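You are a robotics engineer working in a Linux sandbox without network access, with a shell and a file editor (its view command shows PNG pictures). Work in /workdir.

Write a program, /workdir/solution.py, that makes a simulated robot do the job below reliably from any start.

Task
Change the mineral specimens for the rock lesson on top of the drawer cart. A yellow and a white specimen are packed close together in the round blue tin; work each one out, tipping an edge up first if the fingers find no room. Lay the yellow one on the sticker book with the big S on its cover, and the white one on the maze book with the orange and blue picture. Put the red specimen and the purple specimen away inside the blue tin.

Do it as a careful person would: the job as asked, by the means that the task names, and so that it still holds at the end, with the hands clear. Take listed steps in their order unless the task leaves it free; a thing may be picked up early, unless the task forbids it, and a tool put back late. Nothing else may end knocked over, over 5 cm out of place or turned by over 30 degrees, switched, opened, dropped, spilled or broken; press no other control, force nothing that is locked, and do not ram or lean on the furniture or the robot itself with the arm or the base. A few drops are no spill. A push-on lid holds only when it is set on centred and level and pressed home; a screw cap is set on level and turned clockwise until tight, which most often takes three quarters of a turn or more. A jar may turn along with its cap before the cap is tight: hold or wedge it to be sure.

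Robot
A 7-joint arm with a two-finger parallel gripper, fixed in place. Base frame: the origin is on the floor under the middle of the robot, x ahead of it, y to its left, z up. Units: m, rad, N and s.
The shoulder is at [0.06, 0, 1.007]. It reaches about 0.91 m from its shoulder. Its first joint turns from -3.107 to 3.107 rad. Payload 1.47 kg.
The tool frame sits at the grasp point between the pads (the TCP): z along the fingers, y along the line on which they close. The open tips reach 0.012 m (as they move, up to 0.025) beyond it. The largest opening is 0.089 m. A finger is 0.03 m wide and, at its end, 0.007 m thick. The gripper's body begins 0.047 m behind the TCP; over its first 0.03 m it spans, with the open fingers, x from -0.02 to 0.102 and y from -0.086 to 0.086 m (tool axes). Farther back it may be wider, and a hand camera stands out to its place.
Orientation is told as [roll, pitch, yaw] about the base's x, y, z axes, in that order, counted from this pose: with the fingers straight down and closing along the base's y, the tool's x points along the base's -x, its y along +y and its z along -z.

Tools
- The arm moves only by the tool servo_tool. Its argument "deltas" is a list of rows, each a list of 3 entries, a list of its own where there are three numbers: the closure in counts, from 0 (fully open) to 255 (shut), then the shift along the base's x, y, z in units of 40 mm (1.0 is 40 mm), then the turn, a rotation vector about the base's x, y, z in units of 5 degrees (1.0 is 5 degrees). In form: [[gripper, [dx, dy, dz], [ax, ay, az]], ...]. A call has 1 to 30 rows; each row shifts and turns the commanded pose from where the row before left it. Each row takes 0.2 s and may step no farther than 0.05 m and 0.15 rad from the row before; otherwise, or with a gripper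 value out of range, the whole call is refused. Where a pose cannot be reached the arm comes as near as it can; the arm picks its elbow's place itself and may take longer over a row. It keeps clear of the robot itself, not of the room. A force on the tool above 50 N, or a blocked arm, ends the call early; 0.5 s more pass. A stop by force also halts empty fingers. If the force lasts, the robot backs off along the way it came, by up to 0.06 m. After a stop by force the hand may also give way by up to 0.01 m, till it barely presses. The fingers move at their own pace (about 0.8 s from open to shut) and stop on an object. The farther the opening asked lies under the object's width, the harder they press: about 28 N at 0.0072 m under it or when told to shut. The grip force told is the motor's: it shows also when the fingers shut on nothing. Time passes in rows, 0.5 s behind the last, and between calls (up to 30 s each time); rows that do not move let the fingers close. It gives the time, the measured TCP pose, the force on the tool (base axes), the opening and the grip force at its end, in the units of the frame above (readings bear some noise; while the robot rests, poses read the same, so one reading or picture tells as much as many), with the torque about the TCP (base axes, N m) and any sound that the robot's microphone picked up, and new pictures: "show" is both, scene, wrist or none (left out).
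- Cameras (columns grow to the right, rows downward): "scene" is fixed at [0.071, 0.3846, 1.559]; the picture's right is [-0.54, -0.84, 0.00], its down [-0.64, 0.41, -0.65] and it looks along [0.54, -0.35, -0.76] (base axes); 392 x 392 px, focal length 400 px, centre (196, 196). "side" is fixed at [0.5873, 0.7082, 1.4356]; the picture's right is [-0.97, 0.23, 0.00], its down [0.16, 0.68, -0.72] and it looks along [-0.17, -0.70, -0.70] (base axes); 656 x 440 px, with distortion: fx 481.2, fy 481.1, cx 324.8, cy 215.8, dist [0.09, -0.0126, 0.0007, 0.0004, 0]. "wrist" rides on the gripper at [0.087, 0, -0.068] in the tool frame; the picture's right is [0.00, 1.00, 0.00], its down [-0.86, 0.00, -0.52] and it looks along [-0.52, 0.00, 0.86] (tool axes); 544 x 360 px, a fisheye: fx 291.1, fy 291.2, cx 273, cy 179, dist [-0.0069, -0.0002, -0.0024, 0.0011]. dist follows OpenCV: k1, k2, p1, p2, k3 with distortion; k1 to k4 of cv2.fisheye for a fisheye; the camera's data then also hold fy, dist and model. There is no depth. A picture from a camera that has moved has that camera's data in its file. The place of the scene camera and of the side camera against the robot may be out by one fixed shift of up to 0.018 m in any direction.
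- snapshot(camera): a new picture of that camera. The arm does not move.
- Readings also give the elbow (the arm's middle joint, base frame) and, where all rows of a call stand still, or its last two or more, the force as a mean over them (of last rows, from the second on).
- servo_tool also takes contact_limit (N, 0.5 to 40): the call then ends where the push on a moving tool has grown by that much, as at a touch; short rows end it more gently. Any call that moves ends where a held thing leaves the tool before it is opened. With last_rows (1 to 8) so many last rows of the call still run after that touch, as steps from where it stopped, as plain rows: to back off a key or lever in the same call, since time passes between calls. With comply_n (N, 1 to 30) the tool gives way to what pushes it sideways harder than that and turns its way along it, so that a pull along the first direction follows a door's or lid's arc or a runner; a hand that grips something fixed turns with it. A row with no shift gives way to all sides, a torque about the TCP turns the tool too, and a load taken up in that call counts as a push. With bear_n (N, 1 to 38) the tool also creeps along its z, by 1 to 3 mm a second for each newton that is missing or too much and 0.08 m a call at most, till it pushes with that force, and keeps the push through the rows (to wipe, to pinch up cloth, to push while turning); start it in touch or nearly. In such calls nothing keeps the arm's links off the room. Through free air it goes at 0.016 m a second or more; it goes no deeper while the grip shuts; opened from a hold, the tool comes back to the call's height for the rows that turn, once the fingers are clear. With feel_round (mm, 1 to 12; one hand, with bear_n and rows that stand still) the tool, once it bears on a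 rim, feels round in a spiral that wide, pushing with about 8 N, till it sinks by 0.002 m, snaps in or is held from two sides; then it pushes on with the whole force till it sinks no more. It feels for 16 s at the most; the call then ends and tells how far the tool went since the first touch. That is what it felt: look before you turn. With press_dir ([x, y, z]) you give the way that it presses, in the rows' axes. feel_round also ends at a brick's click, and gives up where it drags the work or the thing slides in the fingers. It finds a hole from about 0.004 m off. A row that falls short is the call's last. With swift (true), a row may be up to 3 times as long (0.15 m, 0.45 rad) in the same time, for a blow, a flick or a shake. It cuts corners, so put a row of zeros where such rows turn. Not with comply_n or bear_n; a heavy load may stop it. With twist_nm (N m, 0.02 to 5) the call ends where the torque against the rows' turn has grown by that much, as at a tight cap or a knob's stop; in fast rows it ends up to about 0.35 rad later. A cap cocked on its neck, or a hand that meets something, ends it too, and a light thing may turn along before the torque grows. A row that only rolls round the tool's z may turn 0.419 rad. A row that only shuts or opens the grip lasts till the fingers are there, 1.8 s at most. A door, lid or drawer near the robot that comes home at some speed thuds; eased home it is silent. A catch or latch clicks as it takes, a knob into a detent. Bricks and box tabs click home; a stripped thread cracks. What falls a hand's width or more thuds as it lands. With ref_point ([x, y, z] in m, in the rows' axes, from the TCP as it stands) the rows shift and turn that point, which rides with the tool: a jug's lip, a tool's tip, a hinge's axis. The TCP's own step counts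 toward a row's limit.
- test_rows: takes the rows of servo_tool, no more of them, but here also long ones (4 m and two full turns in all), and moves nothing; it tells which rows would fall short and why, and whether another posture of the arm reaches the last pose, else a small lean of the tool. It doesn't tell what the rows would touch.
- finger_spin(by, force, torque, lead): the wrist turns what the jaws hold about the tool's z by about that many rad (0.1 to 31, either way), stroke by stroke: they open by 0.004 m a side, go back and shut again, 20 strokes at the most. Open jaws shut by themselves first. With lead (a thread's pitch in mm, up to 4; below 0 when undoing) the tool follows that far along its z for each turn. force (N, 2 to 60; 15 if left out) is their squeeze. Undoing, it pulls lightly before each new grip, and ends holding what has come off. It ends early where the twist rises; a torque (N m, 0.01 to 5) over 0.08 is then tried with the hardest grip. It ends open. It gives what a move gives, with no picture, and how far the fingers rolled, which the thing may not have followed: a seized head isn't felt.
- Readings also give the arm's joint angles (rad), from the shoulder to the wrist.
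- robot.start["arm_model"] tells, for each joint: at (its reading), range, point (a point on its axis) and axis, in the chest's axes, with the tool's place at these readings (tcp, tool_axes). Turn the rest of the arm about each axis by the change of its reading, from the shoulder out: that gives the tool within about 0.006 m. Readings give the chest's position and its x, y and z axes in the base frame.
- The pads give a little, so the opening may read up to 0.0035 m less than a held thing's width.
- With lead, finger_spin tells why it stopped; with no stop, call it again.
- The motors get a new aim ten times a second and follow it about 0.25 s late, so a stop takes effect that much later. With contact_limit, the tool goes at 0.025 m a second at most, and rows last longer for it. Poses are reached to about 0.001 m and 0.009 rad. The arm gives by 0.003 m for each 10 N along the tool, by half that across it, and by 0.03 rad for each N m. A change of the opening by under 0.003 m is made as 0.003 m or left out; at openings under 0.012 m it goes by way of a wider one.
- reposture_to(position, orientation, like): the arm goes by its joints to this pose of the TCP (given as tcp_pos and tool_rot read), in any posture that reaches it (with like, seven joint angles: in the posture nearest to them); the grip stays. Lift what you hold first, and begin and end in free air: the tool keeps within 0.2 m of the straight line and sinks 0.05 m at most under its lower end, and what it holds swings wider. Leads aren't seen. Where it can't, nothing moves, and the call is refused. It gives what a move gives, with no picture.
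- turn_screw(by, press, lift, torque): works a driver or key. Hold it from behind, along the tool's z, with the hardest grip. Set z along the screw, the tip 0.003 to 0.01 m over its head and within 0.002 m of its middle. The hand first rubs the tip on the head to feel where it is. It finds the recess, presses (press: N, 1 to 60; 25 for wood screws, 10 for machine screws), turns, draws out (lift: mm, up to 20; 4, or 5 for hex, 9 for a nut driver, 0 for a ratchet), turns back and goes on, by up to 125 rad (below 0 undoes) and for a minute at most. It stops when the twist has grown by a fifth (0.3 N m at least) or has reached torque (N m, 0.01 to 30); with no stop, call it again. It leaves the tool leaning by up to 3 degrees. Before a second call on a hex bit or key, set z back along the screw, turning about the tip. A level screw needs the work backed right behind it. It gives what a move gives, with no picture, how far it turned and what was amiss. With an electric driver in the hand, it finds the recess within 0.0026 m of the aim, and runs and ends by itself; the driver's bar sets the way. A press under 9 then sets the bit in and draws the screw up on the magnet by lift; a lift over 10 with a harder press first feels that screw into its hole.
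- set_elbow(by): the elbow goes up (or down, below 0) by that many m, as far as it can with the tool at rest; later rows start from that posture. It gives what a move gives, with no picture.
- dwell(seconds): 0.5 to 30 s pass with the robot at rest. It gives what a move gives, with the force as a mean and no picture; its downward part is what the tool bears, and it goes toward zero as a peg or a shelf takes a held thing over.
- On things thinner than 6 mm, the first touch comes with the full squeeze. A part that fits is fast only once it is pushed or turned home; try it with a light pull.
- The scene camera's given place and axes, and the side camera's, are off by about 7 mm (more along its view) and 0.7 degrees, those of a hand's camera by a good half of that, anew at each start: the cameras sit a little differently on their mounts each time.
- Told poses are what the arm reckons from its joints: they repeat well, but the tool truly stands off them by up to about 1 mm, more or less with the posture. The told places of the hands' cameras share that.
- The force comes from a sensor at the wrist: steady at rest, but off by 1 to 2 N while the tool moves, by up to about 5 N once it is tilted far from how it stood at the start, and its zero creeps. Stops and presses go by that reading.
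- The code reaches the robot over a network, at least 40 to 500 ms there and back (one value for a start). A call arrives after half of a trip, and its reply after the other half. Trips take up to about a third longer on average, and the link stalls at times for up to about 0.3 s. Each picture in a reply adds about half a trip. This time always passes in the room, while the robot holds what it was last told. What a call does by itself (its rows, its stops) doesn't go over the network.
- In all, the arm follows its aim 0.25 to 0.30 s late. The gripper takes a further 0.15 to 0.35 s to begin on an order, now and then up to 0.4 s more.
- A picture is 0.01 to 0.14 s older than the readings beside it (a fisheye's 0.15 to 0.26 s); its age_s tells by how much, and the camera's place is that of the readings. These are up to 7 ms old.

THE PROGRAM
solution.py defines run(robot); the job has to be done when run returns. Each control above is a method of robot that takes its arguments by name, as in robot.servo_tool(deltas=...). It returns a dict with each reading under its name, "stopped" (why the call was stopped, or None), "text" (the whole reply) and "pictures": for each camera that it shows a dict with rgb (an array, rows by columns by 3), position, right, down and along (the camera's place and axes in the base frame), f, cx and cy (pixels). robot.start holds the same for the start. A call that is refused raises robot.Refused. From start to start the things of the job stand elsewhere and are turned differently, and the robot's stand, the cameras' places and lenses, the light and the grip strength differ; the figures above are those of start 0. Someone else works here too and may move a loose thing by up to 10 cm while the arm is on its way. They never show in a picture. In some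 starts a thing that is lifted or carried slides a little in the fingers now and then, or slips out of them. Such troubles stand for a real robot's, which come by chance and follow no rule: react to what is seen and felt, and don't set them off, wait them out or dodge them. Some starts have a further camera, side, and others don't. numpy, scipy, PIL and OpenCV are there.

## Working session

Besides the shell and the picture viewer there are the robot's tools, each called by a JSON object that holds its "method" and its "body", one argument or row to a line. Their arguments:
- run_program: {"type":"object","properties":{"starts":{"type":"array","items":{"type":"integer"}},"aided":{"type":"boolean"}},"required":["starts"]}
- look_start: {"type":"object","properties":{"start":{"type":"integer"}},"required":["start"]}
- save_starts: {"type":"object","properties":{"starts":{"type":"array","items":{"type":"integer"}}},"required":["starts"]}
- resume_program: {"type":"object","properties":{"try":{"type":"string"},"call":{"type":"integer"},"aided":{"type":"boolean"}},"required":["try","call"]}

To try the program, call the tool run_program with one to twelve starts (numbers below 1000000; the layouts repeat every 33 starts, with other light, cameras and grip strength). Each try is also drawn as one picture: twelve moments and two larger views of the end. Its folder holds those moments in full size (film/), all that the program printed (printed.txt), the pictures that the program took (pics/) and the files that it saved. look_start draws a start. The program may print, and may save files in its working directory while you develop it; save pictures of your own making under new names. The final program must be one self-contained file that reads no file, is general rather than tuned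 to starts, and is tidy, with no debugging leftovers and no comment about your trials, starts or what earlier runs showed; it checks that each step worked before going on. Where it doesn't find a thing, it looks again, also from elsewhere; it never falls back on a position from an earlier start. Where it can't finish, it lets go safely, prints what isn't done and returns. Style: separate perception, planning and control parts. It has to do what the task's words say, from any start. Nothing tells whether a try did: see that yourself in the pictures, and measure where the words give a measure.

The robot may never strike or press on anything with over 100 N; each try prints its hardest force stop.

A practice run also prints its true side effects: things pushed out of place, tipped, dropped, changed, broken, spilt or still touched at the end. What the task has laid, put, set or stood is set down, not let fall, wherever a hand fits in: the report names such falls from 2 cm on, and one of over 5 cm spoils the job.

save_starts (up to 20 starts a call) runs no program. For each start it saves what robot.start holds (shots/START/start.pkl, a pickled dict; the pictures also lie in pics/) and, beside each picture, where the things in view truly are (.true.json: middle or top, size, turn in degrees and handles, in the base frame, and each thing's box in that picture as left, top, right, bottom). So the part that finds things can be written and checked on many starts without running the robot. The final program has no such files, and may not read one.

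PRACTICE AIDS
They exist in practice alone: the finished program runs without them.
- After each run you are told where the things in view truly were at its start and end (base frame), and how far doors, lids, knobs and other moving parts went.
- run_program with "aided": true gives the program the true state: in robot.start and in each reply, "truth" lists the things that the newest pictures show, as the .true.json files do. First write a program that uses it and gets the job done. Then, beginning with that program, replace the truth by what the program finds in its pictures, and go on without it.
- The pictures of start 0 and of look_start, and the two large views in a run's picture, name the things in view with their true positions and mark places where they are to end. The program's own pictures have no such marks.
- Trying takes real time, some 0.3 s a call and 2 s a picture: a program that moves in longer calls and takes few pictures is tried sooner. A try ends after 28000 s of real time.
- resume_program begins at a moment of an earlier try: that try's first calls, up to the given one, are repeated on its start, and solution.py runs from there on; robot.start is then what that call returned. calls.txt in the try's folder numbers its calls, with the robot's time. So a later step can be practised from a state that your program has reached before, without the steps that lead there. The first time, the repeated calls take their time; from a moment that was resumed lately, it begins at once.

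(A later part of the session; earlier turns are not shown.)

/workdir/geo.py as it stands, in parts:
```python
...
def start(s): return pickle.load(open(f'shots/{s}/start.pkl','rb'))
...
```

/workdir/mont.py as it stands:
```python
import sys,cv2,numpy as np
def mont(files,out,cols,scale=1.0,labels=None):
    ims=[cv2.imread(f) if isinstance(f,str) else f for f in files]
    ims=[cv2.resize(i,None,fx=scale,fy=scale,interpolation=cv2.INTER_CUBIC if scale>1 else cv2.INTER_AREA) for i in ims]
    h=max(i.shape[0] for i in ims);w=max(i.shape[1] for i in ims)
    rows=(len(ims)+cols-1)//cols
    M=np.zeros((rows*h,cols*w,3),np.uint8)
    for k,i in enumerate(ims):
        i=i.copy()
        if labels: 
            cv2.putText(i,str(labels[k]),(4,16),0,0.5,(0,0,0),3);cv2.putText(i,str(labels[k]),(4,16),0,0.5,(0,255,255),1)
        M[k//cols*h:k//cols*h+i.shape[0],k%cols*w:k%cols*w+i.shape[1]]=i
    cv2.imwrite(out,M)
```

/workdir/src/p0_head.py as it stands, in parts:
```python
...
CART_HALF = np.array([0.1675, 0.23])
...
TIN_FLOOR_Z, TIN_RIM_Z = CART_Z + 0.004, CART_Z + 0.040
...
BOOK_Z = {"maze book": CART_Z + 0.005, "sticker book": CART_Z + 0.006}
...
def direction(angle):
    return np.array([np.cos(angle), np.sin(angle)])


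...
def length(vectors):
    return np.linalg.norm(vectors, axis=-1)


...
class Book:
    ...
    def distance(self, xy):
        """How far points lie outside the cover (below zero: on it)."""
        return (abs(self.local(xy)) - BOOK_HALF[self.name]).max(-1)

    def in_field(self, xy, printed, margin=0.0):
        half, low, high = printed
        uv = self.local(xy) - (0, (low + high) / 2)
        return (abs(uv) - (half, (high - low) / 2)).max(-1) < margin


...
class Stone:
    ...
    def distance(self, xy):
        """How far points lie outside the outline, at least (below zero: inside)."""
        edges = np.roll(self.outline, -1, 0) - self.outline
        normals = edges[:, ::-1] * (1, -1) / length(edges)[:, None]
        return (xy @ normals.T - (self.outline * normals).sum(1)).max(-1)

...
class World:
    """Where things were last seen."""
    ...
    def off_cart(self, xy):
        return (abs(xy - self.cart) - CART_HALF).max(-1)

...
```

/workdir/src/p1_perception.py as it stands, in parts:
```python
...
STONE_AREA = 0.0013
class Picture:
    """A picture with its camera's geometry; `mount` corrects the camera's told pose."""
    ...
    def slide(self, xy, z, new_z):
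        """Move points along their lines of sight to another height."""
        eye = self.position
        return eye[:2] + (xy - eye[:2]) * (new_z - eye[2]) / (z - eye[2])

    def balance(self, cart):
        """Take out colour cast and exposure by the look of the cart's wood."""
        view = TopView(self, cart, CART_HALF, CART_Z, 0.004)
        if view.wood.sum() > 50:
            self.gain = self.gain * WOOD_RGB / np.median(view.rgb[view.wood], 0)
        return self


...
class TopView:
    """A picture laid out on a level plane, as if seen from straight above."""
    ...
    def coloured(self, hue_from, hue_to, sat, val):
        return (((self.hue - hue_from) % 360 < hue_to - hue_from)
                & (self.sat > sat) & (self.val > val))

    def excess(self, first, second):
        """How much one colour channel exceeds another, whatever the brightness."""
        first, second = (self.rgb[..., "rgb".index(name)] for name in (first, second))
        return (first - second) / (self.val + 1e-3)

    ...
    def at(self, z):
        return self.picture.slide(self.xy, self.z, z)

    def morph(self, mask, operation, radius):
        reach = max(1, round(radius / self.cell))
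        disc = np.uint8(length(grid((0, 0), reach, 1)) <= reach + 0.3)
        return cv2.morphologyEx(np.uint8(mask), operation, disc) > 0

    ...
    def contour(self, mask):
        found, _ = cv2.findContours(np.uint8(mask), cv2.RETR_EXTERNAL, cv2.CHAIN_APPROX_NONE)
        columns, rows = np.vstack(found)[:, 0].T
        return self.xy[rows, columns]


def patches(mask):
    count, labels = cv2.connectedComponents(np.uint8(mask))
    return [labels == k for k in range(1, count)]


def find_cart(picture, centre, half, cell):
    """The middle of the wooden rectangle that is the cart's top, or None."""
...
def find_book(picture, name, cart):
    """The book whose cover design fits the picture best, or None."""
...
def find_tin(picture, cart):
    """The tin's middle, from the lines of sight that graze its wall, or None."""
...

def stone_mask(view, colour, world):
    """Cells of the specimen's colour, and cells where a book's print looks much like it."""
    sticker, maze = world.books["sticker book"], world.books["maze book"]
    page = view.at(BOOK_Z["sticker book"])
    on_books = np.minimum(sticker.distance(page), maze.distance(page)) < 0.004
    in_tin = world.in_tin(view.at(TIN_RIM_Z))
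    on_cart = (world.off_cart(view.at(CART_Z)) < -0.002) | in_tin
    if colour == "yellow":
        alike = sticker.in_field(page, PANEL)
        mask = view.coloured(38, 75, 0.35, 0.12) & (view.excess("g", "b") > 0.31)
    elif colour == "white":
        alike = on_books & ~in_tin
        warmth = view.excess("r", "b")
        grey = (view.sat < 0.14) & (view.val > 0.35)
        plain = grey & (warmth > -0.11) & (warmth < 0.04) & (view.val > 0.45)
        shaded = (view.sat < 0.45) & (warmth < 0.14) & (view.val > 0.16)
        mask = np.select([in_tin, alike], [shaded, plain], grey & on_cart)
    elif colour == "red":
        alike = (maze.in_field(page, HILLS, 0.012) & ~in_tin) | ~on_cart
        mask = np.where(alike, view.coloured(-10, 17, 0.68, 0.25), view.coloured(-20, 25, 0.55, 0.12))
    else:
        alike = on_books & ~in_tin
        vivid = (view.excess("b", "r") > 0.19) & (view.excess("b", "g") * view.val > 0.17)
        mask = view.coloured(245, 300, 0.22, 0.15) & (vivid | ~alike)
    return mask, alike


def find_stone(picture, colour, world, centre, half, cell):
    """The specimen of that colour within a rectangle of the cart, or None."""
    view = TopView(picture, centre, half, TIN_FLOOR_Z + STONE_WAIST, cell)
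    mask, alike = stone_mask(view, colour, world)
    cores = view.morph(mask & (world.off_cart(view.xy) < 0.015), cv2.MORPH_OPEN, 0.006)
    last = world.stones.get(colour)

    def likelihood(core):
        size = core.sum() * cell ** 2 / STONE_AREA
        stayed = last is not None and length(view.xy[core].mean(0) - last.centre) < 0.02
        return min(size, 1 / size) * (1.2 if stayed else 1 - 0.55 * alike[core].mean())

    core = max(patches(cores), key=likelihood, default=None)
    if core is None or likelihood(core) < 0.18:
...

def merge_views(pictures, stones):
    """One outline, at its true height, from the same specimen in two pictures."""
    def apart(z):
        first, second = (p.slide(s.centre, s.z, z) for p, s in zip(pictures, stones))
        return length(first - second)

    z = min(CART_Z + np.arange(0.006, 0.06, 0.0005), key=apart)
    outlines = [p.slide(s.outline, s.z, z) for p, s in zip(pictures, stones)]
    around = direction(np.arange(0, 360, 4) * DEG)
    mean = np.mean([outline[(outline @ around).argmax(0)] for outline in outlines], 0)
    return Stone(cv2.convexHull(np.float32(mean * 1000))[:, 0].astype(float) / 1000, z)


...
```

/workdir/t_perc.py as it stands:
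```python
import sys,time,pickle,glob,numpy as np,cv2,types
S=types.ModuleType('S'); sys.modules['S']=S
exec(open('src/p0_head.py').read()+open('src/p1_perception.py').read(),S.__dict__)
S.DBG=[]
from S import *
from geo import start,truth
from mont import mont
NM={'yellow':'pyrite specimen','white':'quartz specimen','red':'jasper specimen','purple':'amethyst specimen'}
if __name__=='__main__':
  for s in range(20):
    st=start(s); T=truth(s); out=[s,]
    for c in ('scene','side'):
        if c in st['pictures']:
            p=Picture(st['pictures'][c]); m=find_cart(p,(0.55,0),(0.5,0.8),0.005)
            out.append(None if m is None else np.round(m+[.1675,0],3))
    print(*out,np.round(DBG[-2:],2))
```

```bash
cd /workdir && cat > t3.py <<'EOF'
from t_perc import *
def mm(a): return np.round(np.asarray(a)*1000,1)
def draw(p,c,half,z,stones=(),tin=None,cell=.0005):
    v=TopView(p,c,half,z,cell); im=cv2.cvtColor(np.uint8(np.clip(v.rgb,0,1)*255),cv2.COLOR_RGB2BGR)
    for st,col in stones:
        if st is not None:
            q=(p.slide(st.outline,st.z,z)-v.xy[0,0])/cell; cv2.polylines(im,[np.int32(np.round(q[:,::-1]*8))],True,col,1,cv2.LINE_AA,3)
    if tin is not None:
        q=(p.slide(tin+direction(np.arange(0,6.28,.05)).T*.06,TIN_RIM_Z,z)-v.xy[0,0])/cell; cv2.polylines(im,[np.int32(np.round(q[:,::-1]*8))],True,(0,0,255),1,cv2.LINE_AA,3)
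    return im
if __name__=='__main__':
 ims=[]
 for d in [f'008_start{s}' for s in (33,38,40,66)]:
    L=pickle.load(open(f'runs/{d}/log.pkl','rb')); s=int(d.split('start')[1])%33; m=np.load(f'runs/{d}/mount.npy')
    cart=find_cart(Picture(start(s)['pictures']['scene']),(0.55,0),(0.5,0.8),0.005)
    def P(tag): return [Picture(l['pictures']['wrist'],m).balance(cart) for t,l in L if t==tag]
    def TT(tag): return {t['name']:t for tg,l in L if tg==tag for t in l['truth']}
    p=P('over')[0]; cart=find_cart(p,cart,CART_HALF+.08,.002)
    W=World(cart,find_tin(p,cart),{n:find_book(p,n,cart) for n in BOOK_Z})
    o=[d,'tin',*[mm(find_tin(q,cart)-TT('notions')['notions tin']['centre'][:2]) for q in P('notions')]]; W.tin=find_tin(P('notions')[0],cart)
    for c,tag in [('yellow','notions'),('white','notions'),('red','jasper'),('purple','amethyst')]+[(c,NM[c].split()[0]+'_on') for c in NM]:
        t=TT(tag)[NM[c]]; cc=np.array(t['centre'][:2]); ps=P(tag)
        sts=[find_stone(q,c,W,cc,.07,.0006) for q in ps]
        st=merge_views(ps,sts) if all(sts) else None
        o+=[c[0],*((mm(st.centre-cc),mm(st.z-t['foot_top_z'][0])) if st else [None])]
        ims.append(draw(ps[0],cc,.05,.806,[(sts[0],(0,255,0)),(st,(0,0,0))]))
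    print(*o)
    p=P('over2')[0]; o=[]
    for n in BOOK_Z: b=find_book(p,n,cart); o+=[None if b is None else mm(b.centre-W.books[n].centre)]
    for c in NM:
        st=find_stone(p,c,W,cart,CART_HALF+.03,.0015); o+=[c[0],None if st is None else mm(st.centre-TT('over2')[NM[c]]['centre'][:2])]
    print('   ',*o)
 mont(ims,'v/a.png',8)
EOF
python t3.py
```

```text
008_start33 tin [ 1.  -1.3] [ 1.4 -1.9] y [ 3.  -0.8] 13.0 w [-2.1 -1.2] 18.5 r [ 0.8 -0.4] 9.0 p [1.8 0.7] 9.5 y [ 1.7 -1. ] 11.0 w [-2.6  1.3] 16.0 r [0.3 0.3] 8.5 p None
    [0. 0.] [0. 0.] y [ 2.1 -0.8] w None r [-4.3 -3.5] p None
008_start38 tin [-0.1 -1.8] [-0.2 -2.1] y [ 2.9 -1.2] 12.0 w [-2.6 -1. ] 18.5 r [-0.1 -1.2] 9.5 p [-3.2 -1.9] 14.0 y [ 1.  -1.4] 12.5 w [-0.2 -0.7] 19.0 r [-0.5 -2. ] 11.5 p [-1.3 -3.2] 12.5
    [0. 0.] [0. 0.] y [ 1.5 -1.1] w [1.7 0.6] r [-2.3 -0.5] p [-4.4  0. ]
008_start40 tin [ 0.4 -0.8] [ 0.3 -1.1] y [ 2.8 -0.3] 11.5 w [-1.5 -0.5] 17.0 r [-0.3  0.1] 6.0 p [ 2.  -1.4] 11.5 y [ 2.3 -1.1] 9.0 w None r [-0.5  1.1] 7.5 p [ 1.3 -1.9] 10.5
    [2.5 2.5] [0. 0.] y [ 2.8 -0.7] w None r [-1.8  3.4] p [ 1.8 -1.7]
008_start66 tin [ 1.  -0.2] [ 1.4 -0.3] y [ 3.7 -1.5] 13.0 w [-1.1 -2. ] 17.5 r [ 1.3 -0. ] 8.0 p [ 2. -0.] 11.5 y [ 4.5 -0.1] 9.5 w None r [1.1 0.7] 14.0 p [3.9 0.6] 11.5
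    [-2.5  0. ] [ 0.  -2.5] y [ 2.7 -1.6] w None r [-0.2  0.6] p [ 1.9 -0.6]
```

View /workdir/v/a.png

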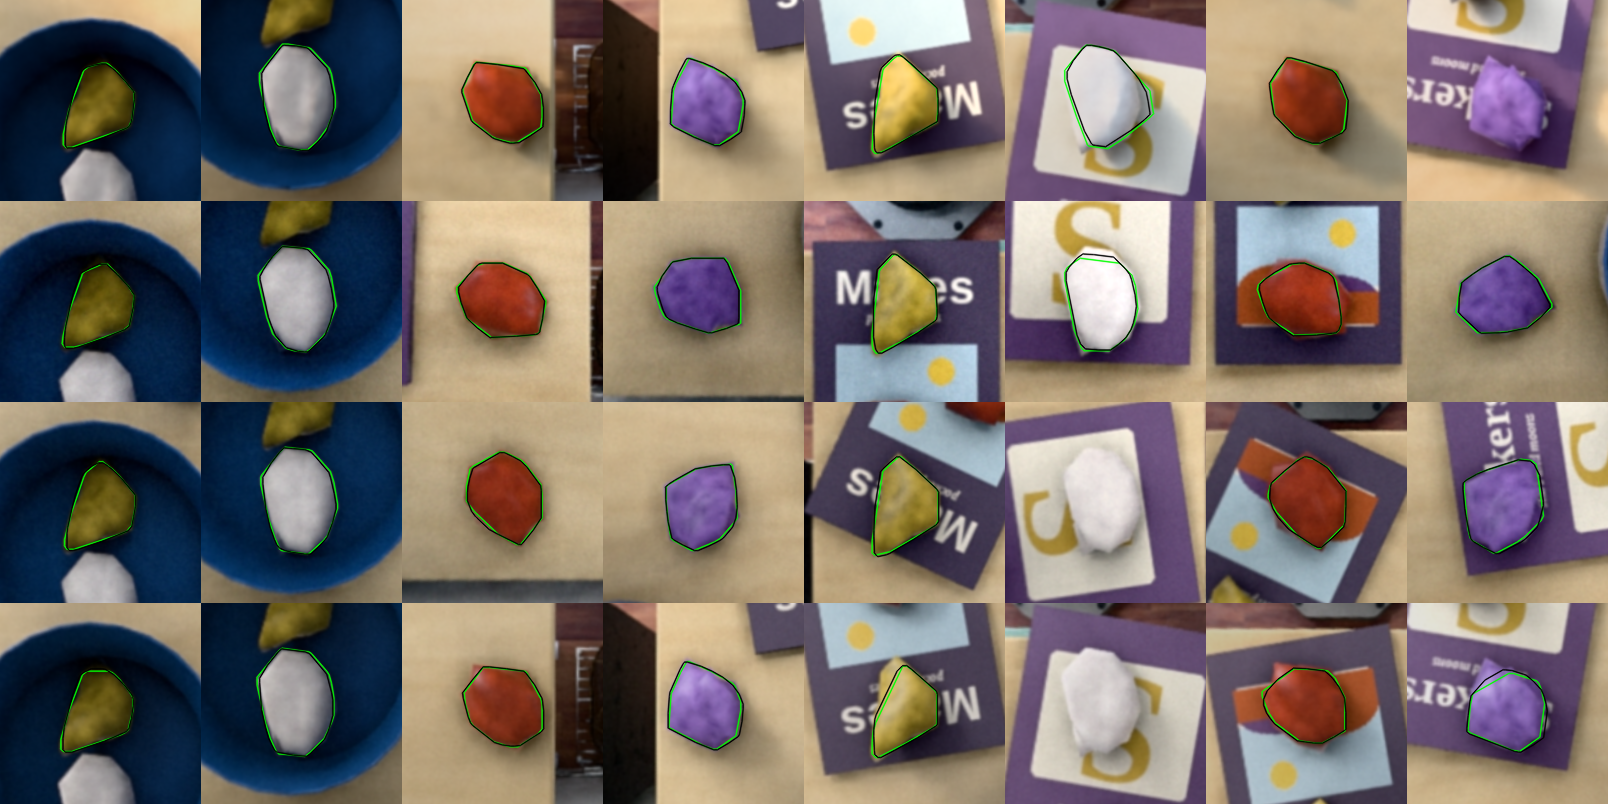

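```bash
cd /workdir && cat > t4.py <<'EOF'
from t3 import *
ims=[]
q=lambda a: np.round(np.percentile(a,[5,50,95])*100).astype(int) if a.size else None
for d in [f'008_start{s}' for s in (33,38,40,66)]:
    L=pickle.load(open(f'runs/{d}/log.pkl','rb')); s=int(d.split('start')[1])%33; m=np.load(f'runs/{d}/mount.npy')
    cart=find_cart(Picture(start(s)['pictures']['scene']),(0.55,0),(0.5,0.8),0.005)
    def P(tag): return [Picture(l['pictures']['wrist'],m).balance(cart) for t,l in L if t==tag]
    def TT(tag): return {t['name']:t for tg,l in L if tg==tag for t in l['truth']}
    p=P('over')[0]; cart=find_cart(p,cart,CART_HALF+.08,.002)
    W=World(cart,find_tin(p,cart),{n:find_book(p,n,cart) for n in BOOK_Z}); sb,mb=W.books['sticker book'],W.books['maze book']
    for tag in ('quartz_on','over2'):
        v=TopView(P(tag)[0],cart,CART_HALF,.806,.001); page=v.at(.796); T=TT('over2')
        dw=length(v.xy-T[NM['white']]['centre'][:2]); dp=length(v.xy-T[NM['purple']]['centre'][:2]); dr=length(v.xy-T[NM['red']]['centre'][:2])
        pan=sb.in_field(page,PANEL,-.004)&(dw>.035)&(v.sat<.2); st=dw<.013; sky=mb.in_field(page,SKY,-.004)&(dr>.03)&(v.val>.4)
        gb,gr,br,bg=v.excess('g','b'),v.excess('g','r'),v.excess('b','r'),v.excess('b','g')
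        print(d[9:],tag,'g-b panel',q(gb[pan]),'white',q(gb[st]),'r-b panel',q(-br[pan]),'white',q(-br[st]),'g-r sky',q(gr[sky]),'white',q(gr[st]))
        cov=(sb.distance(page)<-.003)&v.coloured(245,310,.22,.15)&(dp>.035); st=dp<.016; mc=(mb.distance(page)<-.003)&v.coloured(235,310,.1,.15)
        print('      b-r cover',q(br[cov]),'purple',q(br[st]),'abs',q((br*v.val)[cov]),q((br*v.val)[mc]),q((br*v.val)[st]),'b-g abs',q((bg*v.val)[cov]),q((bg*v.val)[st]))
EOF
python t4.py
```

```text
33 quartz_on g-b panel [-1  0  6] white [-6 -1  0] r-b panel [-3 -2  9] white [-8  0  3] g-r sky [-6 11 12] white [-3 -1  3]
      b-r cover [ 5  8 20] purple [19 22 34] abs [3 4 8] [1 4 8] [13 15 17] b-g abs [14 16 18] [26 30 33]
33 over2 g-b panel [2 6 8] white [0 2 4] r-b panel [ 2  8 13] white [2 6 9] g-r sky [-6  9 10] white [-5 -3 -1]
      b-r cover [-1  3 11] purple [16 19 22] abs [-1  2  4] [0 3 7] [11 13 14] b-g abs [12 14 15] [24 30 31]
38 quartz_on g-b panel [5 6 9] white [-1  0  0] r-b panel [ 8  9 13] white [1 2 3] g-r sky [-14  11  13] white [-4 -3 -2]
      b-r cover [12 17 23] purple [ 8 29 53] abs [6 8 9] [2 7 9] [1 2 6] b-g abs [14 18 19] [0 1 4]
38 over2 g-b panel [ 4  5 11] white [-2 -1  0] r-b panel [ 7  8 16] white [0 1 2] g-r sky [-9 12 14] white [-3 -2 -2]
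      b-r cover [10 18 21] purple [11 31 36] abs [5 8 9] [2 7 8] [ 5 18 20] b-g abs [12 17 18] [13 30 32]
40 quartz_on g-b panel [6 7 8] white [0 1 2] r-b panel [ 9  9 12] white [3 4 5] g-r sky None white [-4 -3 -2]
      b-r cover [12 15 18] purple [23 27 34] abs [5 7 7] None [11 15 16] b-g abs [13 16 17] [22 26 28]
40 over2 g-b panel [ 5  6 11] white [1 2 3] r-b panel [ 8  8 16] white [3 4 7] g-r sky [-11  11  12] white [-4 -3 -2]
      b-r cover [ 8 14 17] purple [24 26 28] abs [4 7 7] [1 5 7] [16 17 18] b-g abs [12 16 17] [27 29 31]
66 quartz_on g-b panel [6 6 7] white [0 0 1] r-b panel [ 8  9 10] white [3 3 4] g-r sky [-10  11  12] white [-4 -3 -2]
      b-r cover [10 13 14] purple [20 25 29] abs [4 5 6] [0 4 5] [13 16 17] b-g abs [12 14 15] [22 28 29]
66 over2 g-b panel [5 7 8] white [0 1 2] r-b panel [ 8  9 12] white [3 4 4] g-r sky [-9 10 11] white [-3 -3 -2]
      b-r cover [ 7 11 13] purple [20 24 27] abs [3 5 6] [0 3 5] [13 16 17] b-g abs [11 14 15] [23 28 29]
```

```bash
cd /workdir && python - <<'EOF'
s=open('src/p1_perception.py').read()
a=s.index('def stone_mask'); b=s.index('def merge_views')
s=s[:a]+'''def stone_mask(view, colour, world):
    """Cells of the specimen's colour, and cells where the background looks much like it."""
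    sticker, maze = world.books["sticker book"], world.books["maze book"]
    page = view.at(BOOK_Z["sticker book"])
    in_tin = world.in_tin(view.at(TIN_RIM_Z))
    beside_cart = world.off_cart(view.at(CART_Z)) > -0.004
    if colour == "yellow":
        alike = sticker.in_field(page, PANEL)
        loose = strict = view.coloured(38, 75, 0.35, 0.12) & (view.excess("g", "b") > 0.31)
        tinned = view.coloured(30, 110, 0.35, 0.08)
    elif colour == "white":
        alike = sticker.in_field(page, PANEL, 0.005)
        loose = (view.sat < 0.15) & (view.val > 0.42) & (view.excess("g", "r") < 0.055) & ~beside_cart
        strict = loose & (view.excess("g", "b") < 0.035)
        tinned = (view.sat < 0.45) & (view.excess("r", "b") < 0.14) & (view.val > 0.16)
        tinned &= ~view.coloured(245, 300, 0.2, 0)
    elif colour == "red":
        alike = maze.in_field(page, HILLS, 0.012) | beside_cart
        loose = tinned = view.coloured(-20, 25, 0.5, 0.12)
        strict = view.coloured(-10, 17, 0.68, 0.25)
    else:
        on_sticker = sticker.distance(page) < 0.004
        alike = on_sticker | (maze.distance(page) < 0.004)
        loose = tinned = view.coloured(243, 300, 0.22, 0.15)
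        strict = loose & (view.excess("b", "g") * view.val > np.where(on_sticker, 0.21, 0.15))
    return np.select([in_tin, alike], [tinned, strict], loose), alike & ~in_tin


def find_stone(picture, colour, world, centre, half, cell):
    """The specimen of that colour within a rectangle of the cart, or None."""
    view = TopView(picture, centre, half, TIN_FLOOR_Z + STONE_WAIST, cell)
    mask, alike = stone_mask(view, colour, world)
    solid = view.morph(mask & (world.off_cart(view.xy) < 0.015), cv2.MORPH_OPEN, 0.006)
    cores = [core for core in patches(solid) if core.sum() * cell ** 2 > 0.25 * STONE_AREA]
    last = world.stones.get(colour)

    def likelihood(core):
        size = core.sum() * cell ** 2 / STONE_AREA
        stayed = last is not None and length(view.xy[core].mean(0) - last.centre) < 0.02
        return min(size, size ** -0.5) * (1.2 if stayed else 1 - 0.6 * alike[core].mean())

    core = max(cores, key=likelihood, default=None)
    if core is None or likelihood(core) < 0.2:
        return None
    near = np.where(alike, view.morph(core, cv2.MORPH_DILATE, 0.003),
                    view.morph(core, cv2.MORPH_DILATE, 0.009))
    whole = max(patches(view.morph(mask & near, cv2.MORPH_OPEN, 0.001)), key=np.sum)
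    hull = cv2.convexHull(np.float32(view.contour(whole) * 1000))
    return Stone(cv2.approxPolyDP(hull, 0.3, True)[:, 0].astype(float) / 1000, view.z)


'''+s[b:]
open('src/p1_perception.py','w').write(s)
EOF
python t3.py; grep -v "^None" runs/004_start4/dbg.txt | cut -c1-200 | head -20; python - <<'EOF'
import pickle
L=pickle.load(open('/workdir/runs/008_start40/log.pkl','rb'))
for t,l in L[24:36]: print(l['tcp_pos'],l['gripper_width'],l['finger_force'],l['ft_force'],l['ft_torque'],l['elbow'],l['stopped'])
print(L[30][1]['text'])
EOF
```

```text
008_start33 tin [ 1.  -1.3] [ 1.4 -1.9] y [ 2.7 -0.8] 13.0 w [-2.2 -1.1] 18.5 r [ 0.8 -0.5] 9.0 p [1.8 0.7] 9.5 y [ 1.7 -1. ] 11.0 w [-0.1  0.4] 15.0 r [0.3 0.1] 9.0 p [2.  0.7] 15.5
    [0. 0.] [0. 0.] y [ 2.1 -0.8] w [-1.8  3.8] r [-4.4 -3.6] p [ 2.3 -0.3]
008_start38 tin [-0.1 -1.8] [-0.2 -2.1] y [ 2.4 -1.2] 11.5 w [-2.6 -1. ] 18.5 r [-0.2 -1.2] 10.0 p [-3.2 -1.9] 14.0 y [ 1.  -1.4] 12.5 w [-0.3 -1.5] 14.5 r [-0.5 -2. ] 11.5 p [-1.3 -3.2] 12.5
    [0. 0.] [0. 0.] y [ 1.5 -1.1] w [1.3 0.4] r [-2.3 -0.5] p [-4.4  0. ]
008_start40 tin [ 0.4 -0.8] [ 0.3 -1.1] y [ 2.5 -0.4] 11.5 w [-1.5 -0.5] 17.0 r [-0.3  0.1] 6.0 p [ 2.  -1.4] 11.5 y [ 2.3 -1.1] 9.0 w [-0.5 -0.8] 15.0 r [-0.5  1.1] 7.5 p [ 1.2 -1.8] 9.5
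    [2.5 2.5] [0. 0.] y [ 2.8 -0.7] w [1.8 3.1] r [-1.7  3.4] p [ 1.7 -1.6]
008_start66 tin [ 1.  -0.2] [ 1.4 -0.3] y [ 3.1 -1.6] 12.5 w [-1.1 -2. ] 17.5 r [ 1.  -0.5] 7.0 p [ 2. -0.] 11.5 y [ 4.5 -0.1] 9.5 w [-1.1 -2.1] 15.0 r [1.1 0.7] 14.0 p [ 1.8 -0.6] 12.0
    [-2.5  0. ] [ 0.  -2.5] y [ 2.7 -1.6] w [-2.4 -0.7] r [-0.2  0.6] p [ 1.8 -1.2]
over want [0.418 0.165 1.08 ] got [0.4169, 0.1648, 1.0796] [0.0, 0.0, 0.0] g 0 0.0887 0.1 [0.1, 0.0, -0.2] None 3.1
cal0 want [0.418 0.065 1.   ] got [0.4182, 0.0651, 1.0003] [0.002, 0.002, -1.045] g 0 0.0887 0.0 [-0.3, -0.1, 0.0] None 6.2
cal1 want [0.518 0.215 1.   ] got [0.518, 0.2143, 1.0] [-0.162, -0.064, -1.915] g 0 0.0887 0.0 [-0.1, -0.3, 0.3] None 9.2
cal2 want [0.518 0.165 0.98 ] got [0.5182, 0.1653, 0.9805] [-0.159, 0.415, -0.38] g 0 0.0887 0.0 [0.0, -0.2, 0.2] None 13.2
cal3 want [0.418 0.285 0.96 ] got [0.4176, 0.285, 0.9594] [0.0, -0.002, 0.785] g 0 0.0887 0.0 [0.1, -0.2, 0.3] None 18.4
pyrite_look want [0.573 0.223 0.88 ] got [0.5735, 0.2226, 0.8801] [-0.002, 0.002, 0.0] g 111 0.05 0.0 [-0.1, -0.2, 0.2] None 21.2
       {'name': 'pyrite specimen', 'centre': [0.573, 0.223, 0.805], 'size': [0.051, 0.035, 0.023], 'yaw': 180.0, 'tilt': 0, 'foot_top_z': [0.794, 0.816]}
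down want [0.573  0.223  0.8203] got [0.5726, 0.2221, 0.8205] [0.002, -0.007, 0.0] g 111 0.05 0.2 [-0.2, -0.1, 0.0] None 26.3
       {'name': 'pyrite specimen', 'centre': [0.573, 0.223, 0.805], 'size': [0.051, 0.035, 0.023], 'yaw': 180.0, 'tilt': 0, 'foot_top_z': [0.794, 0.816]}
shut want [0.5726 0.2221 0.8205] got [0.5727, 0.222, 0.8208] [0.0, -0.007, 0.0] g 255 0.0315 26.1 [-0.2, -0.3, 0.1] None 28.5
       {'name': 'pyrite specimen', 'centre': [0.573, 0.221, 0.805], 'size': [0.051, 0.035, 0.023], 'yaw': -172.0, 'tilt': 0, 'foot_top_z': [0.794, 0.817]}
lift want [0.5727 0.222  0.8688] got [0.5734, 0.2224, 0.8694] [0.002, -0.007, 0.0] g 255 0.0 20.2 [0.0, 0.1, -0.1] stopped in row 5: the held thing left the tool; the commanded pose is now the measure
       {'name': 'pyrite specimen', 'centre': [0.596, 0.256, 0.8], 'size': [0.051, 0.035, 0.023], 'yaw': 153.0, 'tilt': 154, 'foot_top_z': [0.777, 0.824]}
carry want [0.425  0.337  0.8694] got [0.4242, 0.3364, 0.8694] [0.0, 0.0, 0.0] g 255 0.0 20.4 [-0.7, 0.1, 0.1] None 33.6
       {'name': 'pyrite specimen', 'centre': [0.596, 0.256, 0.8], 'size': [0.051, 0.035, 0.023], 'yaw': 153.0, 'tilt': 154, 'foot_top_z': [0.777, 0.824]}
       {'name': 'sticker book', 'centre': [0.425, 0.337, 0.793], 'size': [0.11, 0.15, 0.006], 'yaw': -112.0, 'tilt': 0, 'foot_top_z': [0.79, 0.796]}
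low want [0.425  0.337  0.8303] got [0.4253, 0.3373, 0.8299] [0.0, 0.0, 0.0] g 255 0.0 20.3 [-0.2, -0.1, 0.1] None 36.1
       {'name': 'pyrite specimen', 'centre': [0.596, 0.256, 0.8], 'size': [0.051, 0.035, 0.023], 'yaw': 153.0, 'tilt': 154, 'foot_top_z': [0.777, 0.824]}
touch want [0.425  0.337  0.8143] got [0.4254, 0.3379, 0.8204] [0.0, 0.0, 0.002] g 255 0.0 19.5 [-0.5, -0.3, 0.4] stopped in row 12: the force on the tool changed by as much as was asked; the commande
       {'name': 'pyrite specimen', 'centre': [0.596, 0.256, 0.8], 'size': [0.051, 0.035, 0.023], 'yaw': 153.0, 'tilt': 154, 'foot_top_z': [0.777, 0.824]}
[0.6219, 0.1235, 0.8192] 0.0522 0.0 [0.3, -0.1, 0.6] [0.01, -0.03, 0.0] [0.2419, 0.0649, 1.2327] None
[0.6217, 0.1233, 0.8192] 0.0311 27.9 [-0.2, -0.4, 0.7] [0.02, -0.03, 0.01] [0.2419, 0.0649, 1.2327] None
[0.6219, 0.1241, 0.8711] 0.0311 27.3 [-0.4, -0.2, -1.0] [0.02, -0.05, 0.0] [0.2249, 0.0569, 1.2481] None
[0.5076, -0.007, 0.8719] 0.0311 28.0 [-0.2, 0.2, -0.6] [-0.01, -0.01, 0.0] [0.1282, -0.026, 1.2962] None
[0.5071, -0.009, 0.8209] 0.0311 28.1 [-0.1, -0.3, -0.3] [0.04, -0.01, 0.01] [0.1571, -0.0611, 1.282] None
[0.5071, -0.009, 0.821] 0.0551 0.2 [-0.1, -0.2, 0.5] [0.03, 0.0, 0.0] [0.157, -0.0601, 1.2821] None
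[0.5073, -0.0077, 0.8813] 0.0551 0.1 [-0.2, -0.6, 0.5] [0.05, 0.0, 0.0] [0.124, -0.0281, 1.2961] None
[0.6676, 0.1246, 0.8817] 0.0525 0.0 [0.0, -0.4, 0.6] [0.06, 0.0, 0.02] [0.25, -0.0569, 1.229] None
[0.6662, 0.1254, 0.823] 0.0525 0.0 [-0.5, -0.6, 0.7] [0.1, -0.05, 0.03] [0.2691, -0.0569, 1.2111] None
[0.6665, 0.1248, 0.8234] 0.0348 27.8 [-0.7, -0.2, 0.6] [0.07, -0.05, 0.02] [0.269, -0.058, 1.211] None
[0.6668, 0.125, 0.8733] 0.0348 28.5 [-0.5, -0.5, 0.0] [0.08, -0.05, 0.02] [0.2511, -0.056, 1.228] None
[0.4898, 0.3401, 0.8712] 0.0348 28.0 [-0.5, -0.7, 0.2] [0.08, -0.04, 0.03] [0.2102, 0.022, 1.2629] None
time_s: 47.0
tcp_pos: [0.5073, -0.0077, 0.8813]
tool_rot: [-0.002, 0.0, 0.004]
ft_force: [-0.2, -0.6, 0.5]
ft_torque: [0.05, 0.0, 0.0]
gripper_width: 0.0551
finger_force: 0.1
joint angles: [-1.189, 0.103, 1.185, 2.257, -0.131, 0.852, -3.063]
elbow: [0.124, -0.0281, 1.2961]
joints allow a turn about the tool's z of: [6.109, -0.524]
chest position: [-0.0001, -0.0, 1.0071]
chest axes: [[1.0, 0.0, 0.0], [0.0, 1.0, 0.0], [0.0, 0.0, 1.0]]
```

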